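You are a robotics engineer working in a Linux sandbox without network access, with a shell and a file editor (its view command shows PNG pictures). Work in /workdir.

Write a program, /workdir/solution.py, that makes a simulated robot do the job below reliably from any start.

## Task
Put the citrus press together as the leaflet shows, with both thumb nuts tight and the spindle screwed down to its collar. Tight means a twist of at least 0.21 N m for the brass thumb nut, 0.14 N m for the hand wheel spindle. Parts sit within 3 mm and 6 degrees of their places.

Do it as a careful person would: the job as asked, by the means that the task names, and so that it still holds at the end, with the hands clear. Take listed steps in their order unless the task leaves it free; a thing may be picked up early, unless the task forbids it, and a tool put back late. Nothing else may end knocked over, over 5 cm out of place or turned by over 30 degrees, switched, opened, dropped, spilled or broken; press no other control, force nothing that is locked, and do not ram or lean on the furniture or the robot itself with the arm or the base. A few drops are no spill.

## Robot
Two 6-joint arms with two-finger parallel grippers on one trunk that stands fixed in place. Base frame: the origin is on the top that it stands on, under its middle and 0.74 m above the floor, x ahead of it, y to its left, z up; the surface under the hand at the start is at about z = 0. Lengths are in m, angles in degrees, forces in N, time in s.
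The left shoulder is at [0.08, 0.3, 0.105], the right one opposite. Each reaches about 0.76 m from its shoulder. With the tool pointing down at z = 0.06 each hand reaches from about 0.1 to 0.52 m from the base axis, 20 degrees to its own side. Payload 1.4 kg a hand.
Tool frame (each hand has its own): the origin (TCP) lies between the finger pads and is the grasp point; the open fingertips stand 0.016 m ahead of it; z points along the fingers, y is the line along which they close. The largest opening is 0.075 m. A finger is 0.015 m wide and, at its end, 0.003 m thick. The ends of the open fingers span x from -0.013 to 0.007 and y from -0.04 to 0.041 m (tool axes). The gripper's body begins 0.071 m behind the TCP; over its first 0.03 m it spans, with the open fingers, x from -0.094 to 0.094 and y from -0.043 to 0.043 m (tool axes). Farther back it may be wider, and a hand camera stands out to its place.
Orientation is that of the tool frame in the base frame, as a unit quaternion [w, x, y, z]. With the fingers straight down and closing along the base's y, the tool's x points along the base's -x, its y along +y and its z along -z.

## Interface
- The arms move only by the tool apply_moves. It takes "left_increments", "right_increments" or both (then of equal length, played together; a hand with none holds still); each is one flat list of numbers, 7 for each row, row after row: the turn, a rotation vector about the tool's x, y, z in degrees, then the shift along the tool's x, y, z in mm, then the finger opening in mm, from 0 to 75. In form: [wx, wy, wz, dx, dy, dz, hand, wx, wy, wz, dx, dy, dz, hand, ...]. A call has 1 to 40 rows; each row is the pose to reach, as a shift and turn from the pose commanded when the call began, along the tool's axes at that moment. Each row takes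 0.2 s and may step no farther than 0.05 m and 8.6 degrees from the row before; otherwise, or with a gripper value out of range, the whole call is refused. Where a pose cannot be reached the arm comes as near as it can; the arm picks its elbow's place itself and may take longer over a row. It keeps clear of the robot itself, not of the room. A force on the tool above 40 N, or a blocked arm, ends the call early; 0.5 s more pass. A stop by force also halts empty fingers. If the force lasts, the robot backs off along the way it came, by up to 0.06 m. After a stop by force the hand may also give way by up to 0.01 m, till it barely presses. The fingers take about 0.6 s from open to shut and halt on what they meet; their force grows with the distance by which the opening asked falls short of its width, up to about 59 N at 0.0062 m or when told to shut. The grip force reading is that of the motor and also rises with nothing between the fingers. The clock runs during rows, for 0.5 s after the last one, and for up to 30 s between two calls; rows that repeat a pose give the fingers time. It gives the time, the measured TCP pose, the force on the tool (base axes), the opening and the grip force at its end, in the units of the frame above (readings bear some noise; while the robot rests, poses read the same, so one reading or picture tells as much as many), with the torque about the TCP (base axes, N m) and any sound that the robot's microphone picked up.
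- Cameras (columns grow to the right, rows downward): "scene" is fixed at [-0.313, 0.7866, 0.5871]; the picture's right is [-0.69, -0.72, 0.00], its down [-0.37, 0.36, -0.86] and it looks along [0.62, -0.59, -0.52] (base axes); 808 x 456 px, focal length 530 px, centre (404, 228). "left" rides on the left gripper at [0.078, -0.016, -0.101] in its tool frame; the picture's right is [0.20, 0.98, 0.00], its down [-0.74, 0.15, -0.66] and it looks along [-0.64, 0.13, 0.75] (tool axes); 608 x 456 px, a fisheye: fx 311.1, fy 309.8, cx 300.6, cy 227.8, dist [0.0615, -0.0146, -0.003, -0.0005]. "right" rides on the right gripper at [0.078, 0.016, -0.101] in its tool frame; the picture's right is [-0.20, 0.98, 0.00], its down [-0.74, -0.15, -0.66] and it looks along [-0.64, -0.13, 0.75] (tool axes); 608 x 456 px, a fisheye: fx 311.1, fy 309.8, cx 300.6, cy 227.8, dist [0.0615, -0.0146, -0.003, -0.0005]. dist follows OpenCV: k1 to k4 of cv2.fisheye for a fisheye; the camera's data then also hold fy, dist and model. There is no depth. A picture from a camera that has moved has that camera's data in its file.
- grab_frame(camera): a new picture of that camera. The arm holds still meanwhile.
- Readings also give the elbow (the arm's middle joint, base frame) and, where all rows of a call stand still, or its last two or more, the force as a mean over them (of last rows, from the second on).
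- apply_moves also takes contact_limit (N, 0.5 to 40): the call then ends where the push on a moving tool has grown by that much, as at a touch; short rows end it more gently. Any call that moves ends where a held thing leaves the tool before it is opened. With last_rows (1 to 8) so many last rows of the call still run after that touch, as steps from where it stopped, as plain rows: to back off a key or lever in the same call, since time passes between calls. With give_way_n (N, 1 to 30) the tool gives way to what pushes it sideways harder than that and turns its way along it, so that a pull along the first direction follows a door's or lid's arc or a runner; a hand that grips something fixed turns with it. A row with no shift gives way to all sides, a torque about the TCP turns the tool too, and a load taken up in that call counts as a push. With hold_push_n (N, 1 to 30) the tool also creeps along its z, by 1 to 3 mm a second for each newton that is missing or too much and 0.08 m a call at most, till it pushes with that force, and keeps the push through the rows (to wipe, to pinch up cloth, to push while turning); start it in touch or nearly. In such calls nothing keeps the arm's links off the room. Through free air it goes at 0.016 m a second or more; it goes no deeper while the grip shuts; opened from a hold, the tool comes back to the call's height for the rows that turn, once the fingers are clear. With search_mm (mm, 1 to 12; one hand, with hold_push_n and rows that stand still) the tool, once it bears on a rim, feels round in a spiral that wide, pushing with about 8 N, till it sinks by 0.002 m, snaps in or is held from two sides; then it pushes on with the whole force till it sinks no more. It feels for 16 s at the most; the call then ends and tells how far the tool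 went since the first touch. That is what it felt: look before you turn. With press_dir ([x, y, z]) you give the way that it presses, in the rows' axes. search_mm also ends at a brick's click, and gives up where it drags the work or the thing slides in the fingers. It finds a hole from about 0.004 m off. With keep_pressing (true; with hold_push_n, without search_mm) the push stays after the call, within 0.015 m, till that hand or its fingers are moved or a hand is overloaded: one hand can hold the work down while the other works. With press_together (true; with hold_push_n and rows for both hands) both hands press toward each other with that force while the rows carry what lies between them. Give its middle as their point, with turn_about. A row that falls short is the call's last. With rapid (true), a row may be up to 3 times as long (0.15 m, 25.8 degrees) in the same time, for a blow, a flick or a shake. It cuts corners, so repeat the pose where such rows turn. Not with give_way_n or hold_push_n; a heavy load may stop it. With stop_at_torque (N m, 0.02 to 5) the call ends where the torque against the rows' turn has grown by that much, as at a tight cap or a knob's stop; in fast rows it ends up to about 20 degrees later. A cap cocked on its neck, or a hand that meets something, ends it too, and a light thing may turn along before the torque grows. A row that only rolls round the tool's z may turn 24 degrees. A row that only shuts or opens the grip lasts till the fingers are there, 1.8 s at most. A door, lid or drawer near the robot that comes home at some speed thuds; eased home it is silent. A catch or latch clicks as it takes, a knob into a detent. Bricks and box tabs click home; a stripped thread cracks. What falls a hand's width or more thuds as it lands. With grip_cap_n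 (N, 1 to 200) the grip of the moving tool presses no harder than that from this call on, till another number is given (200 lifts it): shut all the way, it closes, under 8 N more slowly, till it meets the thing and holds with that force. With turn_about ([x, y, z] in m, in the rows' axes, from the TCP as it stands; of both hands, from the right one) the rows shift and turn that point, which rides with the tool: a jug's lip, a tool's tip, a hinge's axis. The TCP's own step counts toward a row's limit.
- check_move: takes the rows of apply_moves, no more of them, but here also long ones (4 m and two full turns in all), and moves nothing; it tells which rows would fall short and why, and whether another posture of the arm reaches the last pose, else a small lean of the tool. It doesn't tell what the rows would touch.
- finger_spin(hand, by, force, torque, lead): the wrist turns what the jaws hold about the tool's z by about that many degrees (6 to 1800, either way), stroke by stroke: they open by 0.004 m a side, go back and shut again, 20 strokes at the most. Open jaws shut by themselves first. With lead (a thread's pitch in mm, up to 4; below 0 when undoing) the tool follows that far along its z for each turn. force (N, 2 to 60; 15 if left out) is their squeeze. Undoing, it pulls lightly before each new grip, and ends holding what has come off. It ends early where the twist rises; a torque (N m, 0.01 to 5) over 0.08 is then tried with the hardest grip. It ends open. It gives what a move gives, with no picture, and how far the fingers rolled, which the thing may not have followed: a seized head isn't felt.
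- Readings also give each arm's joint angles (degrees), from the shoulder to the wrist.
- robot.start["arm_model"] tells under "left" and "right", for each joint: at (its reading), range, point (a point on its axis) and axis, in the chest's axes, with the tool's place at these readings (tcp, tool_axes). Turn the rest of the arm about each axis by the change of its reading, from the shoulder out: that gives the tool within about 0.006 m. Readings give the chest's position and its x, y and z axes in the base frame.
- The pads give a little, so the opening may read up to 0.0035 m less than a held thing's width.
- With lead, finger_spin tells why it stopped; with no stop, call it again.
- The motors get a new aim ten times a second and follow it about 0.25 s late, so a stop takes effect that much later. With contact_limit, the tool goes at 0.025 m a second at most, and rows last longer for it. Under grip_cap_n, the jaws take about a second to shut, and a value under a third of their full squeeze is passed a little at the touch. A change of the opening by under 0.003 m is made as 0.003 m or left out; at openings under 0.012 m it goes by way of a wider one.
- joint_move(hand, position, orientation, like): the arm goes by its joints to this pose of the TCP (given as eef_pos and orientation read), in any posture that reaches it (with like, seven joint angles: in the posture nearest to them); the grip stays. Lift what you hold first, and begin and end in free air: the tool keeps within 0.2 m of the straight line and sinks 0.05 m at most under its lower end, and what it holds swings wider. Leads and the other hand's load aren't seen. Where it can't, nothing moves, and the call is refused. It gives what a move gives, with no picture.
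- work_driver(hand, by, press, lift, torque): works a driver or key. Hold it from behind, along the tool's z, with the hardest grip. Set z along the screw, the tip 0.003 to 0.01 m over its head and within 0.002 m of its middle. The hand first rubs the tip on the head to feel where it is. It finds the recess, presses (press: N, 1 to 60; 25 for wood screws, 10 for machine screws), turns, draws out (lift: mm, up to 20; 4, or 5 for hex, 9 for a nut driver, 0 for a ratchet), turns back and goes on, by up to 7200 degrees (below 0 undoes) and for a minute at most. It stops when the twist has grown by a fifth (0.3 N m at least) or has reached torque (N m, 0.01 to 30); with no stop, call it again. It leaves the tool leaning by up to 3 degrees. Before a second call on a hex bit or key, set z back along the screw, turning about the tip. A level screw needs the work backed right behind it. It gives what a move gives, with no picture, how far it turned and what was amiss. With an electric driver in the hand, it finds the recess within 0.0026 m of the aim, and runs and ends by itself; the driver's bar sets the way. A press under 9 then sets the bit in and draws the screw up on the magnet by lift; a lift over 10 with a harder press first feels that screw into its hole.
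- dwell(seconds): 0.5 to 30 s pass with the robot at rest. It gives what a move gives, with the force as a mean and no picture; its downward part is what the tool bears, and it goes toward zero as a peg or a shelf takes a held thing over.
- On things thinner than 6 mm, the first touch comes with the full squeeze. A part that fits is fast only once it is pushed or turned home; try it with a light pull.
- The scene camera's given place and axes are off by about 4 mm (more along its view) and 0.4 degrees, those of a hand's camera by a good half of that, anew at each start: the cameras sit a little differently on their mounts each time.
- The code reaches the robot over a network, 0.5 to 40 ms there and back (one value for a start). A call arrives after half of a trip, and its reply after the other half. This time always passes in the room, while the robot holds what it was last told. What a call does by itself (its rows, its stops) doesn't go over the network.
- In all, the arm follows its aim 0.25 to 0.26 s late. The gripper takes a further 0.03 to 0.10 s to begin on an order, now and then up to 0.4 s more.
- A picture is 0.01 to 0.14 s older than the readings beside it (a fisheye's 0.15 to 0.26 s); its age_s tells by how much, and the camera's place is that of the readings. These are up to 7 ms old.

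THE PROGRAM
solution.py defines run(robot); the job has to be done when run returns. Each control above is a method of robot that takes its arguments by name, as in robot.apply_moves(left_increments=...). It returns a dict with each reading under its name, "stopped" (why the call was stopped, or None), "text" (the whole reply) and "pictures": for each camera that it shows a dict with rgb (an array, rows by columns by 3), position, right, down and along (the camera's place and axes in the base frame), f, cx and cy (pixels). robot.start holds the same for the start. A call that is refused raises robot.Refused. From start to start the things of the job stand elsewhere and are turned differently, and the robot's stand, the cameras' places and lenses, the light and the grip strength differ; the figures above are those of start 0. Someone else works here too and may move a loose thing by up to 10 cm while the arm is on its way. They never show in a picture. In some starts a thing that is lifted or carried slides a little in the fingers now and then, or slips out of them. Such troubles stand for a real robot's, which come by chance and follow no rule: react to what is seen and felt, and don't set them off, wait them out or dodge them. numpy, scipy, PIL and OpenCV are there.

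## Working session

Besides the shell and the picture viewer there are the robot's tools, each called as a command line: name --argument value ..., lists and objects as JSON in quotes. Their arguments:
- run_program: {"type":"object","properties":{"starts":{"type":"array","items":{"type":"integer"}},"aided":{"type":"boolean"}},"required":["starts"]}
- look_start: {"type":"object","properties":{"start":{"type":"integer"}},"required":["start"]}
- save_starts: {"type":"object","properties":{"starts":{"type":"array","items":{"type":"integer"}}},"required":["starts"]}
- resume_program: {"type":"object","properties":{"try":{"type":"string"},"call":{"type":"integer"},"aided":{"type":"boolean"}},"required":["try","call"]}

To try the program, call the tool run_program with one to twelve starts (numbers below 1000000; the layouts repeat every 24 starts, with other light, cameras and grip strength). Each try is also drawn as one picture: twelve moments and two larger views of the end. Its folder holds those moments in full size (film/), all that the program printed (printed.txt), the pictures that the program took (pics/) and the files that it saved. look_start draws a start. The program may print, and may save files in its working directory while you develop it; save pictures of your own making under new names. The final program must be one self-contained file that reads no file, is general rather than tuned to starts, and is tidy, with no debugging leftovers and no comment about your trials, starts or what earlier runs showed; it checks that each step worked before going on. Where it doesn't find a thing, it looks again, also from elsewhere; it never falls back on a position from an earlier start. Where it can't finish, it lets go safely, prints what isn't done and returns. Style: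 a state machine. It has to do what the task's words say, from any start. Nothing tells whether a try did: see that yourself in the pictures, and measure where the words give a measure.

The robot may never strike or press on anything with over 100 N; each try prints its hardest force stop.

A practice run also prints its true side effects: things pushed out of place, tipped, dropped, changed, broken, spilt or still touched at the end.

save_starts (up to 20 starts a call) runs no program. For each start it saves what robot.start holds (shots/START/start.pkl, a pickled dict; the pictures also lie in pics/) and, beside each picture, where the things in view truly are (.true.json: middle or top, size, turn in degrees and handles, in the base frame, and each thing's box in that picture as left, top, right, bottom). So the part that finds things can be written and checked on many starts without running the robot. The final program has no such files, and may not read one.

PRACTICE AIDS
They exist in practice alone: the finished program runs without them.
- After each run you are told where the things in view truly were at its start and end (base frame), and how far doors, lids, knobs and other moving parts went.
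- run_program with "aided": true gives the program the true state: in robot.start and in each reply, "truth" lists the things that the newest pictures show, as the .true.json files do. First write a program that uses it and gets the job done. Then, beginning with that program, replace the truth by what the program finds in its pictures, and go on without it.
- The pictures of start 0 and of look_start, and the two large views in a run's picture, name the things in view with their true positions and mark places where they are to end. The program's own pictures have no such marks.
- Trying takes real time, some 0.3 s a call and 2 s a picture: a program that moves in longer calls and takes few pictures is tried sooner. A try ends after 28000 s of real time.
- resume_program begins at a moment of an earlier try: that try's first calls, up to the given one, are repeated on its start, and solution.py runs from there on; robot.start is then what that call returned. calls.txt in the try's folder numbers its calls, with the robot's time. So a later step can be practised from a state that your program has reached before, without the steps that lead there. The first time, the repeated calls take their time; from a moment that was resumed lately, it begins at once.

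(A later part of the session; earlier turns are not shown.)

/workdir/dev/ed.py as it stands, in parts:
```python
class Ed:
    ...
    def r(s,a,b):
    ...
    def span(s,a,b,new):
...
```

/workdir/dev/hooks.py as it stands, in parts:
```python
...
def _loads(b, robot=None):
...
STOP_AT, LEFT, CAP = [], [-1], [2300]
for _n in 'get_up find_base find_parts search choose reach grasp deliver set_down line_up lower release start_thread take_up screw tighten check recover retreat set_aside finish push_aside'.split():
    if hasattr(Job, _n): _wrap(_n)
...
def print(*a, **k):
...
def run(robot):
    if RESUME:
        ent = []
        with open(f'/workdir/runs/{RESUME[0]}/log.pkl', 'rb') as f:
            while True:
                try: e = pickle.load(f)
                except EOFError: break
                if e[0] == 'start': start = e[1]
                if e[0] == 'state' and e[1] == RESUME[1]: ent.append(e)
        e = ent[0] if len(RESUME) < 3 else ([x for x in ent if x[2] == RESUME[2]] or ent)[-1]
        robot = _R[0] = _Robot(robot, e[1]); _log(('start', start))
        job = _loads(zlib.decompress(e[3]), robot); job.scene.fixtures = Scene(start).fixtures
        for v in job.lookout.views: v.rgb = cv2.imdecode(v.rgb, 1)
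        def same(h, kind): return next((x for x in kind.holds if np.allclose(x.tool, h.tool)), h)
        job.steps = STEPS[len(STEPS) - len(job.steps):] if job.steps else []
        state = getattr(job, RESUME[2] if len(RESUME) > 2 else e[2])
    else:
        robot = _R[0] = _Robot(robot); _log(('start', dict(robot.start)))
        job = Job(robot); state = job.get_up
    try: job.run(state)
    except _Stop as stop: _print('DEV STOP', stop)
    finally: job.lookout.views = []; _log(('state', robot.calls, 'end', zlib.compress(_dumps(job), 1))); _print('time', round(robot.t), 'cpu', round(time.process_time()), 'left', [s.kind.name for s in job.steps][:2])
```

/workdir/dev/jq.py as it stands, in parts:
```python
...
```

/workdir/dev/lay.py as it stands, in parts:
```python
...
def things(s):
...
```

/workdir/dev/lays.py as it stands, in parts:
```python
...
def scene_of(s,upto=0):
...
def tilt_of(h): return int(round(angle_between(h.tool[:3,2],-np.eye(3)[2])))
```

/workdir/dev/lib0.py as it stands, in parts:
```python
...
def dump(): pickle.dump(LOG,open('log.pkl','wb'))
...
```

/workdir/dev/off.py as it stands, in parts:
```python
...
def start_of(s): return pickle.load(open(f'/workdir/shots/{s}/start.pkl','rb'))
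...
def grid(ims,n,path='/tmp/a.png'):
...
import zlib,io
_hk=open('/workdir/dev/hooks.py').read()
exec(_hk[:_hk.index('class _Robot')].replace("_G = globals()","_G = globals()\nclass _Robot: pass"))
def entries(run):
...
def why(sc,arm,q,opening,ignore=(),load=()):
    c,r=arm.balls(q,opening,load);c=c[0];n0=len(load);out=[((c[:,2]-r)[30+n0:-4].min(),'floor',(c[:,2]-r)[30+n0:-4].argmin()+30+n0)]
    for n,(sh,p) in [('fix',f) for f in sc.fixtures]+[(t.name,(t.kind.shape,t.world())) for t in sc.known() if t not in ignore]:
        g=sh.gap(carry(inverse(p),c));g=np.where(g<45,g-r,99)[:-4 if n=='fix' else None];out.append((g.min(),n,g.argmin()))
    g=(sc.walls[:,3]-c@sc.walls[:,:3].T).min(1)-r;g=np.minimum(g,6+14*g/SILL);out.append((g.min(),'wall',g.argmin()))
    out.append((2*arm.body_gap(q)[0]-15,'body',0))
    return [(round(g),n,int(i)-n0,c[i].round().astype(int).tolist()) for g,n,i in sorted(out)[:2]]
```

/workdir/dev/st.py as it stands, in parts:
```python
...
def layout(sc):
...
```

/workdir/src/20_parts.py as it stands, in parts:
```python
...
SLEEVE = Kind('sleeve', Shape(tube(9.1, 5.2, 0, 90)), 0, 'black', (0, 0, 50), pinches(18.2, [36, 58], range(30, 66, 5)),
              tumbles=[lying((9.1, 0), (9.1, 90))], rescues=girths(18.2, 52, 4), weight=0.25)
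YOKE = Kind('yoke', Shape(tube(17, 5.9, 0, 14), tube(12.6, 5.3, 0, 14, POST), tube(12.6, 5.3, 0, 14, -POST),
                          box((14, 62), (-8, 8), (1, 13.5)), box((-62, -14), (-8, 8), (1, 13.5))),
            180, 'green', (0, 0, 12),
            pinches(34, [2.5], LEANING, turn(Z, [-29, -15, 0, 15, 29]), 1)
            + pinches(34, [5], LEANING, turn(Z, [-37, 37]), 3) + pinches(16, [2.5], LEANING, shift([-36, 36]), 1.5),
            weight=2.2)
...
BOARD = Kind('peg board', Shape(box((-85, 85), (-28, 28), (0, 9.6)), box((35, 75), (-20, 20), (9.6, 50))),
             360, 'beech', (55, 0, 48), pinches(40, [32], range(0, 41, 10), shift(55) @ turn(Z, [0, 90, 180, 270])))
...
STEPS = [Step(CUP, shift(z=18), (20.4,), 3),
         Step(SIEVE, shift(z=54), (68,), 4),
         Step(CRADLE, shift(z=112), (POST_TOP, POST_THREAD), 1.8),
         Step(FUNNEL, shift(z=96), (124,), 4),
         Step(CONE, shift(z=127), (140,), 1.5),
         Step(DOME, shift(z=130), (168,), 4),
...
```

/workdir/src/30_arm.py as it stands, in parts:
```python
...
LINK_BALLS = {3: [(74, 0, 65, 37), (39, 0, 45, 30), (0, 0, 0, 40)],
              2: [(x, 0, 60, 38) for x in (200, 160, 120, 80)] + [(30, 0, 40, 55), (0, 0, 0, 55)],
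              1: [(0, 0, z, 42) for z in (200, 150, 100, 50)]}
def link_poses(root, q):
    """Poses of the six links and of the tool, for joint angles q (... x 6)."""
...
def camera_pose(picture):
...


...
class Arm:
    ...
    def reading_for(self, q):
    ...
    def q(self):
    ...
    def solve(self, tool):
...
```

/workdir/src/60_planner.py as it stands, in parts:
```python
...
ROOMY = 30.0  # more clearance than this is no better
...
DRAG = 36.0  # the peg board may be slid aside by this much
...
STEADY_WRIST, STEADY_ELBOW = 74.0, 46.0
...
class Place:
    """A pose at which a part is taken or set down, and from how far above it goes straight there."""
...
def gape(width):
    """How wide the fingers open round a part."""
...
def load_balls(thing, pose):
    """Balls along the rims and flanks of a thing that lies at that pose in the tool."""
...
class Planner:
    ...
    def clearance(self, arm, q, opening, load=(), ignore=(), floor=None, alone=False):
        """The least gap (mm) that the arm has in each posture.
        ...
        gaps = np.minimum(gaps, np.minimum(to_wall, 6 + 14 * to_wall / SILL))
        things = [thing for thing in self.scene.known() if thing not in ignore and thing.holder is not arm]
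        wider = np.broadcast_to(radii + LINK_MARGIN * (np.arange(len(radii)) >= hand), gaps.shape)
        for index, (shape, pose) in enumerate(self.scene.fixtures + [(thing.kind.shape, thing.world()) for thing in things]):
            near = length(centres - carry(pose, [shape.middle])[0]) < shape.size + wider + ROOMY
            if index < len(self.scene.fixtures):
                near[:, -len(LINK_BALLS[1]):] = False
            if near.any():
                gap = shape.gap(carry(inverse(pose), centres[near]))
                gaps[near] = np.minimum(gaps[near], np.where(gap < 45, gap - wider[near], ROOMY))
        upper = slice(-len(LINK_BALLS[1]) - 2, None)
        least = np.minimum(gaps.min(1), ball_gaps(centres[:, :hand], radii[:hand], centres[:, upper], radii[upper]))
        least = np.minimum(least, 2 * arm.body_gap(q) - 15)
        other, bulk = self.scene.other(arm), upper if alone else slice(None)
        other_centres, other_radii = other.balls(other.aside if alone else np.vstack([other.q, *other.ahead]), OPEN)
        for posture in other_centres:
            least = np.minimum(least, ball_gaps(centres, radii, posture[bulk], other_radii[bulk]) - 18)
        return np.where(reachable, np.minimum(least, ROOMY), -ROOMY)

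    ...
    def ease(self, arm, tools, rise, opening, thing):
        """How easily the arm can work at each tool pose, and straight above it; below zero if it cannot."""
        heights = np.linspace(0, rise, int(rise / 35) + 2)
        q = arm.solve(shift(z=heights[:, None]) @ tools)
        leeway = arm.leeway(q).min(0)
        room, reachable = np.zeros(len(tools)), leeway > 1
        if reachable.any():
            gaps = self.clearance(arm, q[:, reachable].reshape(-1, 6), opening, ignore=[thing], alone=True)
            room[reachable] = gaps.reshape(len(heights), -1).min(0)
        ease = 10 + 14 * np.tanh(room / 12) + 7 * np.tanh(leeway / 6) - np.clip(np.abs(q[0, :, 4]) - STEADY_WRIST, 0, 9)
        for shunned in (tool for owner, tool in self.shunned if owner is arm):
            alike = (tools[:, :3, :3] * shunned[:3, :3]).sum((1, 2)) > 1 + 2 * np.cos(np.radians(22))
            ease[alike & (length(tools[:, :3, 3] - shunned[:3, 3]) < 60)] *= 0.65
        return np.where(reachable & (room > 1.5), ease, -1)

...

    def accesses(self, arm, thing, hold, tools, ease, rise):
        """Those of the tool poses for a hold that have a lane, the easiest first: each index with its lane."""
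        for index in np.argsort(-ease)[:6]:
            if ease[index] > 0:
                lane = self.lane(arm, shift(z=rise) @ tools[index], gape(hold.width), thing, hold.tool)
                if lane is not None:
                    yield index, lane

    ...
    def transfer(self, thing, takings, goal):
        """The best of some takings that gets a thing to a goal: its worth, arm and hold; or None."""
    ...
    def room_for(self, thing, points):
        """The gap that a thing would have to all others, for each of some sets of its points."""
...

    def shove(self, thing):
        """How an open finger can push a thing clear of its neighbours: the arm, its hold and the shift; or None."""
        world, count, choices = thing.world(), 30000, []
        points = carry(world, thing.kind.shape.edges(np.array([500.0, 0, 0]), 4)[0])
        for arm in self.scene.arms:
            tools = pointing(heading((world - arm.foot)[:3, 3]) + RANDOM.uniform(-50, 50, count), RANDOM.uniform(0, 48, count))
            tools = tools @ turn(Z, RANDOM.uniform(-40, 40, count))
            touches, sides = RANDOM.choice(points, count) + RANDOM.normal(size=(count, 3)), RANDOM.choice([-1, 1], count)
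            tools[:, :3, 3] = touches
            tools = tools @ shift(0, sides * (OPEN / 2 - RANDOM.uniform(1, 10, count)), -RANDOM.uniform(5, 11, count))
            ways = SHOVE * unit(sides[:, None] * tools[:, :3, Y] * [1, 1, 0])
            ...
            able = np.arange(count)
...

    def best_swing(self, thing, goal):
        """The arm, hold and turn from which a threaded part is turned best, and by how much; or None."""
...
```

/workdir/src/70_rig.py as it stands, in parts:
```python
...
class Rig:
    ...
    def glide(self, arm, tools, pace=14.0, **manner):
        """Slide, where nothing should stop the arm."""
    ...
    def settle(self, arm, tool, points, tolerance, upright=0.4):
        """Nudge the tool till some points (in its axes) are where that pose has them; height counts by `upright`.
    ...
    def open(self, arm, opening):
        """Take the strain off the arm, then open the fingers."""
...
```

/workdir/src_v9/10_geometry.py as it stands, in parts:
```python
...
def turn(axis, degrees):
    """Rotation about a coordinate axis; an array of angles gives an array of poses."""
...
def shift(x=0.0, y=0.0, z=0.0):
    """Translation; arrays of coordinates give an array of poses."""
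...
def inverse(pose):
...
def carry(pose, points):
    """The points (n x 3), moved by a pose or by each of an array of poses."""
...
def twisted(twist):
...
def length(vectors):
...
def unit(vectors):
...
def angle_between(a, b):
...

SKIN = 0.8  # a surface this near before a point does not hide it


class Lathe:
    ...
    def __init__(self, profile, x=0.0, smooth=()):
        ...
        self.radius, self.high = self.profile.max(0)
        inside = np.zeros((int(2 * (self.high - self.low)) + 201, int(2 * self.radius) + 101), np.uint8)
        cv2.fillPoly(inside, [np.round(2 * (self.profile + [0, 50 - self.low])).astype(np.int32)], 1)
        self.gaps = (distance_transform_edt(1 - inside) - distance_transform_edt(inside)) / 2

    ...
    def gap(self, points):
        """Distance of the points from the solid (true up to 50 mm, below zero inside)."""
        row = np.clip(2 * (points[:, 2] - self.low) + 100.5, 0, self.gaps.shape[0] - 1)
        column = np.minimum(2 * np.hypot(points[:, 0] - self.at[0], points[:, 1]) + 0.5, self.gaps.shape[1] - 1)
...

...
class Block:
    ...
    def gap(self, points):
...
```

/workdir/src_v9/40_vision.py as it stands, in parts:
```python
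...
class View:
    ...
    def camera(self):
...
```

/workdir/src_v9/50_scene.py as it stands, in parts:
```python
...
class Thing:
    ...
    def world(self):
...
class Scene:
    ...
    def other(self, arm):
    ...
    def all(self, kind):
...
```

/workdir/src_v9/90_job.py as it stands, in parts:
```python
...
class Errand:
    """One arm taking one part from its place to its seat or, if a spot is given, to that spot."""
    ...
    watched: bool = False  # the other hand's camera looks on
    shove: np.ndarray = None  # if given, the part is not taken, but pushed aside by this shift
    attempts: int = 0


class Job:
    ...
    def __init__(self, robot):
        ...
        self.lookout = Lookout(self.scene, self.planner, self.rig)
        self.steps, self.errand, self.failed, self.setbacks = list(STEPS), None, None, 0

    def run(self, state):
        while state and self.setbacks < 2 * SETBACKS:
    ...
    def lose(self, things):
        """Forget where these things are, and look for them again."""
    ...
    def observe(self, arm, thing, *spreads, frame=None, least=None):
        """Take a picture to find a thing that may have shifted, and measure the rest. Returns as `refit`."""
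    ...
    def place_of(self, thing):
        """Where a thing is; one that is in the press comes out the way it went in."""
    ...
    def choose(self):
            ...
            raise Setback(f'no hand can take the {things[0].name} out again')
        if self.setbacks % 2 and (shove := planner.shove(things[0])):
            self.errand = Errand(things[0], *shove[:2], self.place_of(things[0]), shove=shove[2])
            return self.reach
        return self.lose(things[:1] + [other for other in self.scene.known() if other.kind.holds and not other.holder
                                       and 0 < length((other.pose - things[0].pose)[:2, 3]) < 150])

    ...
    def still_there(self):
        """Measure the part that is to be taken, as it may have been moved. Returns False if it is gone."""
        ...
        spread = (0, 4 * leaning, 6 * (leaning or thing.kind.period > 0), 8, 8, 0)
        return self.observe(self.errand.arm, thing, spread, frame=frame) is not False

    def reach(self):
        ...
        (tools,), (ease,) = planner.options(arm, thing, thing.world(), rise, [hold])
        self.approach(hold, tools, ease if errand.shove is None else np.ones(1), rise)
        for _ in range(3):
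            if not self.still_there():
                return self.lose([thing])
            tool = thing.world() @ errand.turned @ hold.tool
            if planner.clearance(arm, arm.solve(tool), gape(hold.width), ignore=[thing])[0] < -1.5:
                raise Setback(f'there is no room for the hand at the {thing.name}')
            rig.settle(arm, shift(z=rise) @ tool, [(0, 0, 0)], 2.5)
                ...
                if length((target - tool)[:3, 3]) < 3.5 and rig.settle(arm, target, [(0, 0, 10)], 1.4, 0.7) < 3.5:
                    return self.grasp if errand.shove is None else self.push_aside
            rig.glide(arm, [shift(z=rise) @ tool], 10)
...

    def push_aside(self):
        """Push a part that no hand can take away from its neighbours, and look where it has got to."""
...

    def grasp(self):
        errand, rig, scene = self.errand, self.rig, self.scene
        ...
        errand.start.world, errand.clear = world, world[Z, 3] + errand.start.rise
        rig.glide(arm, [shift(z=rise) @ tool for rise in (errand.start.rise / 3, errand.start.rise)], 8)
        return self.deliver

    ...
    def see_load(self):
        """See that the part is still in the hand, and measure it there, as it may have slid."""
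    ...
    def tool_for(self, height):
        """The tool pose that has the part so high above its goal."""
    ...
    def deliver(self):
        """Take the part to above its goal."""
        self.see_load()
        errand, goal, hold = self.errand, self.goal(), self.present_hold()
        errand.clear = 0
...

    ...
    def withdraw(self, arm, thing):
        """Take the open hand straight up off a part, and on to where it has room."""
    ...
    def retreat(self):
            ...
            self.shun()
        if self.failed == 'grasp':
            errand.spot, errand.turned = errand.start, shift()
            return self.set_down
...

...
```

```bash
cd /workdir; python3 - <<'E'
exec(open('dev/ed.py').read())
with Ed('src/10_geometry.py') as e:
    e.r("SKIN = 0.8  # a surface this near before a point does not hide it\n","SKIN = 0.8  # a surface this near before a point does not hide it\nFAR = 100  # distances from a solid are told up to this\n")
    e.r("(int(2 * (self.high - self.low)) + 201, int(2 * self.radius) + 101)","(int(2 * (self.high - self.low + 2 * FAR)) + 1, int(2 * (self.radius + FAR)) + 1)")
    e.r("[0, 50 - self.low]","[0, FAR - self.low]")
    e.r("(true up to 50 mm, below zero inside)","(below zero inside)")
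    e.r("2 * (points[:, 2] - self.low) + 100.5","2 * (points[:, 2] - self.low + FAR) + 0.5")
with Ed('src/60_planner.py') as e:
    e.r("""                gap = shape.gap(carry(inverse(pose), centres[near]))
                gaps[near] = np.minimum(gaps[near], np.where(gap < 45, gap - wider[near], ROOMY))
""","""                gaps[near] = np.minimum(gaps[near], shape.gap(carry(inverse(pose), centres[near])) - wider[near])
""")
    e.r("""        ease = 10 + 14 * np.tanh(room / 12) + 7 * np.tanh(leeway / 6) - np.clip(np.abs(q[0, :, 4]) - STEADY_WRIST, 0, 9)
""","""        ease = 10 + 14 * np.tanh(room / 12) + 7 * np.tanh(leeway / 6)
        ease -= np.clip(np.abs(q[0, :, 4]) - STEADY_WRIST, 0, 9) + np.clip(STEADY_ELBOW - q[-1, :, 2], 0, 20) / 5
""")
    e.span("    def shove(self, thing):","    def best_swing(",'''    def drag(self, thing):
        """How to slide the empty peg board aside for a thing that it hems in: the arm, hold and spot; or None."""
        (board,), choices = self.scene.all(BOARD), []
        start, middle, outline = board.pose, shift(*BOARD.shape.middle), load_balls(board, shift())[:, :3]
        headings, turns = (each.ravel() for each in np.meshgrid(np.arange(0, 360, 22.5), (0, -14, 14)))
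        for way in np.c_[np.zeros((len(turns), 2)), turns, carry(turn(Z, headings), [(DRAG, 0, 0)])[:, 0]]:
            path = start @ middle @ twisted(np.linspace(0, 1, 5)[:, None] * way) @ inverse(middle)
            gaps = self.room_for(board, carry(path, outline))
            if gaps.min() > min(gaps[0] - 1, 6):
                board.pose = path[-1]
                eases = [ease.max() for *_, (_, ease, _) in self.takings(thing, Place(thing.world()))]
                choices += [(sum(sorted(eases)[-3:]), Place(path[-1], 0))] * bool(eases)
        board.pose, takings = start, None
        takings = self.takings(board, Place(start))
        for _, spot in sorted(choices, key=lambda choice: -choice[0]):
            if plan := self.transfer(board, takings, Place(spot.world)):
                return *plan[1:], spot
        return None

''')
    e.r("        board.pose, takings = start, None\n","        board.pose = start\n")
    e.r("Place(path[-1], 0))] * bool(eases)","Place(path[-1]))] * bool(eases)")
    e.r("takings, Place(spot.world)):","takings, spot):")
with Ed('src/90_job.py') as e:
    e.r("    shove: np.ndarray = None  # if given, the part is not taken, but pushed aside by this shift\n","")
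    e.r("""        self.steps, self.errand, self.failed, self.setbacks = list(STEPS), None, None, 0
""","""        self.steps, self.errand, self.failed, self.setbacks = list(STEPS), None, None, 0
        self.board_dragged = False
""")
    e.span("        if self.setbacks % 2 and (shove","        return self.lose(things[:1]","""        board, = self.scene.all(BOARD)
        idle = board.pose is not None and not self.board_dragged and all(each.fitted for each in self.scene.all(SLEEVE))
        if self.setbacks and idle and (plan := planner.drag(things[0])):
            self.errand = Errand(board, *plan[:2], self.place_of(board), plan[2])
            return self.reach
""")
    e.r("        return self.observe(self.errand.arm, thing, spread, frame=frame) is not False\n",
        "        return self.observe(self.errand.arm, thing, spread, frame=frame) is not False or thing.holder is not None\n")
    e.r("ease if errand.shove is None else np.ones(1), rise)","ease, rise)")
    e.r("""            if not self.still_there():
                return self.lose([thing])
""","""            if not self.still_there():
                self.withdraw(arm, thing)
                return self.lose([thing])
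""")
    e.r("""            if planner.clearance(arm, arm.solve(tool), gape(hold.width), ignore=[thing])[0] < -1.5:
""","""            if planner.clearance(arm, arm.solve(shift(z=[0, rise]) @ tool), gape(hold.width), ignore=[thing]).min() < -1.5:
""")
    e.r("return self.grasp if errand.shove is None else self.push_aside","return self.grasp")
    e.span("    def push_aside(self):","    def grasp(self):","")
    e.r("""        rig.glide(arm, [shift(z=rise) @ tool for rise in (errand.start.rise / 3""","""        if thing.kind is BOARD:  # it is slid along the table
            self.board_dragged = True
            return self.set_down
        rig.glide(arm, [shift(z=rise) @ tool for rise in (errand.start.rise / 3""")
    e.r("""        self.see_load()
        self.rig.settle(errand.arm, self.tool_for(2)""","""        if not errand.watched:
            self.see_load()
        self.rig.settle(errand.arm, self.tool_for(2)""")
    e.r("""        if self.failed == 'grasp':
            errand.spot, errand.turned""","""        if errand.thing.kind is BOARD:
            errand.spot = Place(errand.thing.world())
            return self.release
        if self.failed == 'grasp':
            errand.spot, errand.turned""")
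with Ed('dev/hooks.py') as e:
    e.r(" push_aside'","'")
    e.r("        job.steps = STEPS[","        job.__dict__.setdefault('board_dragged', False)\n        job.steps = STEPS[")
E
grep -n "def withdraw" -A8 src/90_job.py | head -12; (python3 dev/feas.py $(seq 0 11) > /tmp/f1a.txt &  python3 dev/feas.py $(seq 12 23) > /tmp/f1b.txt; wait); cat /tmp/f1a.txt /tmp/f1b.txt
```

```text
377:    def withdraw(self, arm, thing):
378-        """Take the open hand straight up off a part, and on to where it has room."""
379-        if arm.opening < gape(self.errand.hold.width) - 4:
380-            raise Setback(f'the {arm.name} hand has not let go of the {thing.name}')
381-        tool, planner = arm.tool(), self.planner
382-        top = load_balls(thing, thing.world())[:, Z].max()
383-        lifted = shift(z=np.arange(6, max(top + 28 - tool[Z, 3], 19), 6)) @ tool
384-        for _ in range(2):
385-            gaps = planner.clearance(arm, arm.solve(lifted), arm.opening, ignore=[thing])
0 5 aside [30, 30] CRAD:relay/38/z0 yok:l38/38 nut:r44/36 (r60 120) nut:l44/35 (l48 112) SPIN:relay/26/z4 (l60 112)
1 3 aside [30, 30] DOME:relay/35/z0 yok:l38/38 nut:l44/31 (l44 75) nut:l48/33 (l48 112) spi:l76/35 (l68 112)
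2 3 aside [30, 30] yok:l38/37 nut:l44/36 (r52 112) nut:l44/35 (l44 97) spi:l76/33 (l68 112)
3 2 aside [30, 30] yok:l38/38 nut:r44/36 (l60 120) nut:r38/36 (r48 112) spi:r76/29 (l68 112)
4 4 aside [30, 22] YOKE:NORELAY nut:l44/36 (l52 112) NUT:relay/33/z0 (l44 82) SPIN:relay/34/z4 (l60 112)
5 12 aside [30, 20] yok:l48/29 NUT:relay/28/z50 (r68 90) nut:l44/35 (l68 127) spi:r76/35 (l76 112)
6 2 aside [30, 30] yok:l48/29 nut:l44/35 (l48 105) nut:l44/35 (l48 105) spi:r84/35 (r84 112)
7 3 aside [30, 30] yok:l32/36 nut:r44/35 (r60 120) nut:l44/35 (l48 105) SPIN:relay/28/z4 (r76 120)
8 3 aside [30, 30] DOME:relay/35/z0 yok:l38/37 nut:l44/36 (l44 105) nut:l44/36 (l68 120) spi:r84/24 (l68 112)
9 4 aside [30, 19] yok:l44/34 nut:l38/36 (r60 120) NUT:relay/35/z0 (l60 112) SPIN:relay/28/z4 (r76 120)
10 2 aside [30, 30] yok:r32/37 nut:r44/36 (l68 127) nut:r44/35 (r48 105) spi:r68/35 (l76 112)
11 2 aside [30, 30] yok:l38/37 nut:l44/35 (r68 120) nut:l44/24 (r68 82) SPIN:NORELAY (r76 112)
12 3 aside [30, 30] yok:l32/37 nut:l44/35 (l44 97) nut:l38/34 (l48 97) spi:l84/30 (l60 105)
13 2 aside [30, 30] yok:l38/38 nut:l38/36 (r60 120) nut:l44/33 (l52 97) spi:r84/34 (r68 112)
14 3 aside [30, 30] yok:l38/29 nut:l44/36 (l44 105) nut:l44/35 (l52 105) SPIN:relay/32/z4 (l68 97)
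15 2 aside [30, 30] yok:l44/36 nut:l44/35 (l68 127) nut:l44/35 (r68 120) spi:r76/23 (l68 120)
16 3 aside [30, 30] yok:l38/37 nut:l44/31 (l44 75) nut:r44/36 (l60 120) spi:r84/35 (l76 120)
17 3 aside [30, 19] YOKE:NORELAY nut:l44/35 (l68 127) nut:l48/30 (l68 82) SPIN[22]:relay/28/z4 (l68 112)
18 3 aside [30, 30] yok:l38/38 nut:r48/32 (r68 120) nut:r48/24 (l38 90) SPIN[21]:relay/34/z4 (r76 120)
19 2 aside [30, 30] yok:r44/36 nut:r44/36 (r48 112) nut:r44/28 (l68 90) spi:r60/35 (l76 120)
20 2 aside [30, 30] yok:l44/32 nut:l44/35 (l48 105) nut:l44/35 (l60 105) spi:l76/33 (l60 90)
21 2 aside [30, 30] yok:l38/38 nut:l44/35 (l48 105) nut:r38/36 (r68 127) spi:l44/31 (r76 120)
22 3 aside [30, 30] yok:l38/38 nut:r48/31 (r68 120) NUT[21]:relay/36/z0 (l38 97) spi:r76/35 (r76 112)
23 3 aside [30, 30] yok:l38/38 nut:l44/36 (l44 105) nut:l44/31 (r68 112) spi:l60/35 (r84 112)
```

```bash
cd /workdir; sed -i 's/g=np.where(g<45,g-r,99)/g=(g-r)/' dev/off.py; cat > /tmp/d7.py <<'E'
exec(open('/workdir/dev/lays.py').read())
for s in (4,17):
    sc,pl=scene_of(s,8)
    for a in sc.arms: a.read=a.aim=a.reading_for(a.aside)
    layout(sc);th=sc.all(YOKE)[0]
    for m in (8,0,-8,-20):
        LINK_MARGIN=m
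        T=pl.takings(th,Place(th.world()));print('margin',m,len(T))
        for arm,hold,(tools,ease,_) in sorted(T,key=lambda t:-t[2][1].max())[:4]:
            i=ease.argmax()
            print('  ',arm.name,tilt_of(hold),hold.width,'ease %.0f'%ease[i],[(arm.solve(shift(z=z)@tools[i]).round().astype(int).tolist(),why(sc,arm,arm.solve(shift(z=z)@tools[i]),gape(hold.width),[th])[0][:3]) for z in (0,72)])
E
python3 /tmp/d7.py; grep -h "reach yoke" runs/018_start28/dbg.txt runs/018_start41/dbg.txt
```

```text
  base       [428. 250.   0.] yaw 168 
  leaflet    [858. 222.   0.] yaw -135 
  peg board  [305. -85.   0.] yaw -125 
  yoke       [677. 263.   0.] yaw -151 
  sieve      [428. 250.  54.] yaw 168 in
  cone       [428. 250. 128.] yaw 168 in
  nut        [ 75. 157.   0.] yaw -73 
  nut        [297. 146.   0.] yaw 9 
  sleeve     [358. 265. 124.] yaw 168 in
  sleeve     [498. 235. 124.] yaw 168 in
  spindle    [ 391. -165.    4.] yaw 167 
  cradle     [428. 250. 112.] yaw 168 in
  funnel     [428. 250.  96.] yaw 168 in
  cup        [428. 250.  18.] yaw 168 in
  dome       [428. 250. 130.] yaw 168 in
  wall [[  0.71  -0.71   0.   555.72]] feet [array([ 60., 300.,   0.]), array([  60., -300.,    0.])]
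margin 8 0
margin 0 0
margin -8 1
   left 44 34 ease 19 [([-3, 54, 59, 24, -4, 4], (0, 'base', 50)), ([-3, 54, 43, 40, -4, 4], (14, 'base', 50))]
margin -20 2
   left 48 16 ease 20 [([-11, 50, 68, 23, 29, -30], (-17, 'sleeve', 45)), ([-11, 48, 56, 37, 29, -30], (17, 'base', 45))]
   left 44 34 ease 19 [([-3, 54, 59, 24, -4, 4], (0, 'base', 50)), ([-3, 54, 43, 40, -4, 4], (14, 'base', 50))]
  base       [470. 178.   0.] yaw 122 
  leaflet    [802. 193.   0.] yaw -136 
  peg board  [243. -85.   0.] yaw -148 
  yoke       [669. 284.   0.] yaw 52 
  sieve      [470. 178.  54.] yaw 122 in
  cone       [470. 178. 128.] yaw 122 in
  nut        [372.  80.   0.] yaw 102 
  nut        [329. 257.   0.] yaw -11 
  sleeve     [432. 239. 124.] yaw 122 in
  sleeve     [508. 117. 124.] yaw 122 in
  spindle    [  89. -138.    4.] yaw 50 
  cradle     [470. 178. 112.] yaw 122 in
  funnel     [470. 178.  96.] yaw 122 in
  cup        [470. 178.  18.] yaw 122 in
  dome       [470. 178. 130.] yaw 122 in
  wall [[  0.71  -0.71   0.   536.63]] feet [array([ 60., 300.,  -0.]), array([  60., -300.,   -0.])]
margin 8 0
margin 0 1
   left 44 34 ease 20 [([-4, 53, 61, 25, 13, -14], (2, 'base', 47)), ([-4, 53, 45, 41, 13, -14], (26, 'cradle', 42))]
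margin -8 3
   left 44 34 ease 23 [([-4, 53, 61, 25, 13, -14], (2, 'base', 47)), ([-4, 53, 45, 41, 13, -14], (26, 'cradle', 42))]
   left 44 34 ease 20 [([-5, 55, 57, 29, 19, -21], (-1, 'base', 47)), ([-5, 56, 39, 45, 19, -21], (25, 'cradle', 42))]
   left 48 34 ease 20 [([-5, 50, 69, 16, 14, -13], (-5, 'base', 47)), ([-5, 48, 56, 31, 14, -13], (26, 'cradle', 42))]
margin -20 5
   left 44 34 ease 23 [([-4, 53, 61, 25, 13, -14], (2, 'base', 47)), ([-4, 53, 45, 41, 13, -14], (26, 'cradle', 42))]
   left 48 34 ease 23 [([-5, 50, 69, 16, 14, -13], (-5, 'base', 47)), ([-5, 48, 56, 31, 14, -13], (26, 'cradle', 42))]
   left 48 34 ease 21 [([-6, 52, 65, 20, 21, -20], (-11, 'base', 47)), ([-6, 50, 52, 35, 21, -20], (26, 'cradle', 42))]
   left 44 34 ease 20 [([-5, 55, 57, 29, 19, -21], (-1, 'base', 47)), ([-5, 56, 39, 45, 19, -21], (25, 'cradle', 42))]
[260 555s] reach yoke left tilt 44 w 34  cpu 62
[280 573s] reach yoke left tilt 44 w 34 relay cpu 77
[293 605s] reach yoke left tilt 38 w 34  cpu 79
```

```bash
cd /workdir; python3 dev/jq.py 018_start28 260 275 | cut -c1-170; python3 dev/jq.py 018_start41 280 290 | cut -c1-170; sed -n '/^class View/,/^class Outline/p' src/40_vision.py; cat > /tmp/d8.py <<'E'
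exec(open('/workdir/dev/off.py').read())
C=[]
for run in sorted(glob.glob('/workdir/runs/019_*')):
    run=run.split('/')[-1]
    for e in entries(run):
        if e[0]=='start': st=e[1]
        if e[0]=='view':
            sc,v=_loads(zlib.decompress(e[2]));o=sc.other(v.arm);L=link_poses(o.root,o.q);cam=v.camera()
            p=carry(inverse(cam),[L[2][:3,3]])[0]
            if angle_between(p,np.eye(3)[2])<42 and length(p)<520:
                eye=carry(inverse(L[2]),[cam[:3,3]])[0];C.append((run,e[1],length(p),eye,o.q))
pickle.dump(C,open('/tmp/elb.pkl','wb'))
for c in sorted(C,key=lambda c:c[2])[:40]: print(c[0],c[1],round(c[2]),c[3].round(),c[4].round())
E
python3 /tmp/d8.py
```

```text
261 r 40 read [-110.27   -0.83   54.84   78.39    0.81    4.7 ] aim-read [ 0.2   0.3  -0.17  0.41 -0.4   0.14] pos [ -47.7 -608.8  367.3] cmd [ -47.6 -608.8  365.5]
262 l 16 read [-1.47 48.82 48.31 35.61 -8.49  9.1 ] aim-read [-0.17  1.1  -0.37  0.23 -0.69  0.2 ] pos [675.  266.5 113.7] cmd [675.1 262.9 104.4]
264 l 7 read [-1.66 49.48 48.21 36.22 -8.99  9.1 ] aim-read [-0.03  0.32 -0.01 -0.46 -0.03 -0.  ] pos [673.  263.1 106.1] cmd [674.6 262.6 104. ]
265 l 17 read [-1.7  50.42 63.12 20.21 -9.3   9.2 ] aim-read [-0.01  0.39 -0.09 -0.27  0.24 -0.1 ] pos [674.  261.8  33.8] cmd [674.9 262.3  31. ]
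267 l 3 read [-1.66 50.5  63.22 20.12 -9.29  9.1 ] aim-read [ 0.05  0.1   0.3  -0.52  0.17  0.07] pos [673.8 262.2  32.5] cmd [674.3 263.3  30.7]
268 l 3 read [-1.62 50.46 63.28 19.66 -9.3   9.1 ] aim-read [ 0.    0.14  0.23 -0.07  0.18  0.07] pos [675.2 262.6  33.6] cmd [674.3 263.3  30.7]
269 l 15 read [-1.62 50.72 49.37 36.65 -9.4   9.2 ] aim-read [ 0.01 -0.96 -0.83 -1.66  0.18 -0.06] pos [667.6 262.6  84.5] cmd [676.2 262.9 104. ]
271 l 16 read [  3.63  12.07  56.88  81.89 -34.49  47.2 ] aim-read [ 0.26 -1.47  0.18 -0.69 -1.24  0.45] pos [431.5 255.9 292.5] cmd [428.9 254.2 302.8]
272 l 6 read [  3.82   7.48  68.31  75.22 -35.09  47.7 ] aim-read [ 0.07 -0.62 -0.32 -1.18 -0.59 -0.02] pos [425.9 255.3 270.8] cmd [428.8 254.4 278.7]
273 r 40 read [43.63 23.41 59.28 28.97 18.    8.1 ] aim-read [-0.27  0.64 -0.16 -1.14  0.72 -0.3 ] pos [424.5 126.6 312.7] cmd [428.4 129.1 312. ]
274 r 1 read [43.6  23.38 59.29 28.99 18.    8.1 ] aim-read [-0.24  0.67 -0.17 -1.16  0.72 -0.3 ] pos [424.6 126.3 312.8] cmd [428.4 129.1 312. ]
281 l 13 read [-2.96 48.23 49.22 37.01  7.31 -8.5 ] aim-read [ 0.11  1.15 -0.1   0.03 -0.12  0.28] pos [668.3 283.2 109.6] cmd [668.5 284.3  98.3]
283 l 8 read [-2.81 48.75 50.28 36.9   7.2  -7.9 ] aim-read [ 0.08  0.53 -0.78  0.06 -0.02 -0.24] pos [665.4 285.1  97.3] cmd [667.6 285.6  97. ]
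284 l 17 read [-2.95 50.38 63.41 21.31  7.29 -8.3 ] aim-read [ 0.16  0.24  0.2   0.25 -0.11  0.06] pos [670.2 283.3  28.9] cmd [668.2 284.9  24.5]
286 l 6 read [-3.06 50.34 63.95 21.47  7.62 -8.19] aim-read [ 0.12  0.11  0.05 -0.02 -0.26 -0.  ] pos [667.3 283.3  25.3] cmd [667.1 283.8  23.8]
287 l 3 read [-3.05 50.36 63.91 21.42  7.79 -8.1 ] aim-read [ 0.11  0.1   0.09  0.03 -0.44 -0.09] pos [667.6 283.9  25.5] cmd [667.1 283.8  23.8]
288 l 15 read [-3.22 50.2  50.51 38.51  8.19 -8.1 ] aim-read [ 0.22 -0.83 -1.07 -1.53 -0.36 -0.01] pos [658.3 283.8  77.6] cmd [667.6 284.5  96.6]
290 l 24 read [-35.9  -26.14 139.61  24.23   4.5   -5.  ] aim-read [ 0.35 -0.05 -0.06 -2.32 -0.63  0.38] pos [293.5 142.3  92.4] cmd [300.5 137.5  98.3]
class View:
    """A hand camera's picture, with the state of both arms; or, without one, a view that is being planned."""

    def __init__(self, arm, other, rgb=None, q=None):
        self.arm, self.lens, self.opening, self.rgb = arm, arm.lens, arm.opening, rgb
        self.read, self.lag = (arm.read, arm.aim - arm.read) if q is None else (arm.reading_for(q), 0.0)
        self.other_hand = hand_shapes(other.tool(), other.opening)
        centres, radii = other.balls(other.q, other.opening)
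        own_centres, _ = arm.balls(arm.q if q is None else q, arm.opening)
        bulk, links = slice(2 * len(FINGER_BALLS), None), slice(-sum(map(len, LINK_BALLS.values())), None)
        self.arm_balls = np.vstack([centres[0, bulk], own_centres[0, links]]), np.r_[radii[bulk], radii[links]]

    def camera(self):
        return self.arm.tool(self.read + self.arm.joint_error(self.read, self.lag)) @ self.arm.mount

    def screened(self, points):
        """Whether the robot itself is in the way of points given in the base frame."""
        camera = self.camera()
        eye, hidden = camera[:3, 3], behind_balls(camera[:3, 3], points, *self.arm_balls)
        for shape, pose in hand_shapes(camera @ inverse(self.arm.mount), self.opening) + self.other_hand:
            hidden |= shape.hides(carry(inverse(pose), [eye])[0], carry(inverse(pose), points))
        return hidden

    @lru_cache(5)
    def slopes(self):
        """The colour gradients along the columns and the rows, and the square of their noise."""
        image = cv2.GaussianBlur(np.sqrt(self.rgb.astype(np.float32) * 255), (0, 0), 0.8)
        across, down = cv2.Sobel(image, -1, 1, 0) / 8, cv2.Sobel(image, -1, 0, 1) / 8
        return across, down, 3 * np.median((across[::4, ::4] ** 2 + down[::4, ::4] ** 2).sum(-1)) + 2

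    @lru_cache(12)
    def grain(self, blur):
        """For each pixel the cosine and sine of twice the edge normal's angle, scaled by its clarity."""
        if blur:
            return cv2.GaussianBlur(self.grain(0), (0, 0), blur)
        across, down, noise = self.slopes()
        uu, vv, uv = (np.einsum('ijk,ijk->ij', a, b) for a, b in ((across, across), (down, down), (across, down)))
        return np.dstack([uu - vv, 2 * uv]) / (uu + vv + 3 * np.float32(noise))[..., None]

    def colours(self, table):
        """For each pixel a bit for each of the COLOURS that it has, given some pixels of the table."""
        red, green, blue = cv2.split(np.log(cv2.GaussianBlur(self.rgb.astype(np.float32), (0, 0), 1) + 4))
        tones = np.dstack([green, red - green, blue - green])
        tones -= np.median(tones[table[:, 1].astype(int), table[:, 0].astype(int)], 0)
        return sum(cv2.inRange(tones, *np.array(ranges).T) & 1 << bit for bit, ranges in enumerate(COLOURS.values()))


def behind_balls(eye, points, centres, radii):
    ray, centres = points - eye, centres - eye
    nearest = np.clip(unit(ray) @ centres.T, 0, length(ray)[:, None])
    return (length(centres) ** 2 - 2 * nearest * (unit(ray) @ centres.T) + nearest ** 2 < radii ** 2).any(1)


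def sight_worth(lens, camera, points):
    """How much a camera, or each of an array, can tell of points on the table: the nearer and steeper the more."""
    ray = camera[..., None, :3, 3] - points
    steepness = unit(ray)[..., Z]
    shown = lens.covers(lens.pixels(carry(inverse(camera), points))) & (steepness > 0.55)
    return shown * (steepness * 300 / np.maximum(length(ray), 300)) ** 2


class Outline:
019_start59 267 243 [-231.   -4.   76.] [110.   0.  53.  80.  -0.   0.]
019_start59 273 245 [-234.   -5.   71.] [110.   0.  53.  80.  -0.   0.]
019_start59 275 245 [-236.   -6.   64.] [110.   0.  53.  80.  -0.   0.]
019_start46 256 273 [-252.   49.   95.] [110.  -0.  55.  80.  -0.  -1.]
019_start46 250 274 [-251.   50.   99.] [110.  -0.  55.  80.  -0.  -1.]
019_start59 287 282 [-276.    7.   53.] [110.   1.  53.  80.   0.   0.]
019_start59 487 286 [-271.  -83.   42.] [110.   0.  54.  80.   0.   0.]
019_start59 384 297 [-281.  -89.   37.] [109.  -0.  55.  81.   0.   0.]
019_start59 417 306 [-293.  -85.   28.] [109.  -0.  54.  80.   0.   0.]
019_start59 404 307 [-293.  -88.   28.] [109.  -0.  54.  80.   0.   0.]
019_start59 430 307 [-294.  -85.   25.] [109.  -0.  54.  80.   0.   0.]
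019_start59 445 307 [-294.  -85.   25.] [110.   0.  54.  80.   0.   0.]
019_start59 481 308 [-295.  -84.   25.] [110.   0.  54.  80.   0.   0.]
019_start46 456 309 [-295.   10.   92.] [110.   0.  55.  80.   1.  -0.]
019_start59 485 309 [-296.  -88.   22.] [110.   0.  54.  80.   0.   0.]
019_start46 268 310 [-293.   70.   73.] [110.  -0.  55.  80.  -0.  -0.]
019_start59 457 311 [-297.  -86.   24.] [110.   0.  54.  80.   0.   0.]
019_start59 469 311 [-298.  -86.   24.] [110.   0.  54.  80.   0.   0.]
019_start46 451 315 [-304.   13.   83.] [110.   0.  55.  80.   1.  -0.]
019_start46 448 320 [-304.  -40.   92.] [110.   0.  55.  80.   1.  -0.]
019_start46 422 322 [-306.  -32.   93.] [110.   0.  55.  80.   1.  -0.]
019_start46 428 322 [-307.  -34.   91.] [110.   0.  55.  80.   1.  -0.]
019_start46 434 324 [-307.  -41.   96.] [110.   0.  55.  80.   1.  -0.]
019_start46 553 327 [-318.  -23.   73.] [110.   0.  55.  80.   0.   0.]
019_start46 419 328 [-313.  -51.   84.] [110.   0.  55.  80.   1.  -0.]
019_start46 471 328 [-322.  -24.   57.] [110.   0.  55.  80.   1.   0.]
019_start46 417 329 [-313.  -53.   87.] [110.   0.  55.  80.   1.  -0.]
019_start38 69 331 [-136. -140.  268.] [-110.    1.   55.   80.    1.   -0.]
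019_start46 487 337 [-334.  -20.   43.] [110.   0.  55.  80.   1.   0.]
019_start46 500 339 [-335.  -19.   42.] [110.   0.  55.  80.   1.   0.]
019_start46 545 339 [-336.  -19.   40.] [110.   0.  55.  80.   0.   0.]
019_start46 534 340 [-337.  -21.   39.] [110.   0.  55.  80.   0.   0.]
019_start46 525 340 [-337.  -21.   39.] [110.   0.  55.  80.   1.   0.]
019_start46 513 340 [-337.  -20.   43.] [110.   0.  55.  80.   1.   0.]
019_start46 541 341 [-338.  -20.   40.] [110.   0.  55.  80.   0.   0.]
019_start46 551 341 [-338.  -20.   42.] [110.   0.  55.  80.   0.   0.]
019_start46 680 352 [-330.  -91.   86.] [110.  -0.  55.  80.   0.   0.]
019_start46 648 360 [-342.  -90.   67.] [110.  -0.  55.  80.   0.   0.]
019_start46 578 363 [-326. -121.  104.] [110.  -0.  55.  80.   0.   0.]
019_start46 572 363 [-327. -120.  101.] [110.  -0.  55.  80.   0.   0.]
```

```bash
cd /workdir; cat > /tmp/d9.py <<'E'
exec(open('/workdir/dev/off.py').read())
C=[]
for s in range(24):
    st=start_of(s);sc=Scene(st);p=st['pictures']['scene'];cam=camera_pose(p)
    for a in sc.arms:
        L=link_poses(a.drawn_root,a.read);e=carry(inverse(cam),[L[2][:3,3]])[0];u=e[:2]/e[2]*p['f']+[p['cx'],p['cy']]
        eye=carry(inverse(L[2]),[cam[:3,3]])[0]
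        if e[2]>0 and 30<u[0]<778 and 20<u[1]<430: C.append((abs(unit(eye)[1])*p['f']/e[2],s,a.name,eye.round(),u.round()))
for c in sorted(C,key=lambda c:-c[0])[:8]: print(c)
ims=[]
for _,s,n,_,_ in sorted(C,key=lambda c:-c[0])[:4]:
    st=start_of(s);sc=Scene(st);p=st['pictures']['scene'];cam=camera_pose(p);a=[a for a in sc.arms if a.name==n][0];L=link_poses(a.drawn_root,a.read);k=3
    im=cv2.resize((255*(p['rgb'][:,:,::-1]/255.)**.6).astype(np.uint8),None,fx=k,fy=k,interpolation=cv2.INTER_CUBIC)
    pr=lambda P:((lambda e:(e[:2]/e[2]*p['f']+[p['cx']+.5,p['cy']+.5])*k)(carry(inverse(cam),[P])[0]),k*p['f']/carry(inverse(cam),[P])[0][2])
    for l,B in LINK_BALLS.items():
        for b in B:
            u,sc_=pr(carry(L[l],[b[:3]])[0]);cv2.circle(im,tuple(u.astype(int)),int(b[3]*sc_),(0,0,255),1)
    u,_=pr(carry(L[2],[(70,0,0)])[0]);x,y=np.clip(u.astype(int),[380,260],[im.shape[1]-380,im.shape[0]-260]);ims.append(im[y-260:y+260,x-380:x+380])
grid(ims,2)
E
python3 /tmp/d9.py
```

```text
(np.float64(1.3094002956486888), 10, 'left', array([-13., 506.,  -4.]), array([518.,  45.]))
(np.float64(0.7508503050646586), 23, 'left', array([-326.,  728.,   77.]), array([531.,  53.]))
(np.float64(0.7368660837494078), 15, 'left', array([-177.,  844.,    2.]), array([467.,  69.]))
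(np.float64(0.6529339169465247), 7, 'right', array([-485., -404.,  -49.]), array([490.,  89.]))
(np.float64(0.6291626065842435), 14, 'left', array([-350.,  905.,   19.]), array([484.,  56.]))
(np.float64(0.6011085210862563), 10, 'right', array([   2., 1103.,   -1.]), array([524.,  46.]))
(np.float64(0.5816858670739814), 19, 'left', array([-505.,  334.,   28.]), array([324., 124.]))
(np.float64(0.5712430484695199), 19, 'right', array([-497.,  940.,   44.]), array([641.,  70.]))
```

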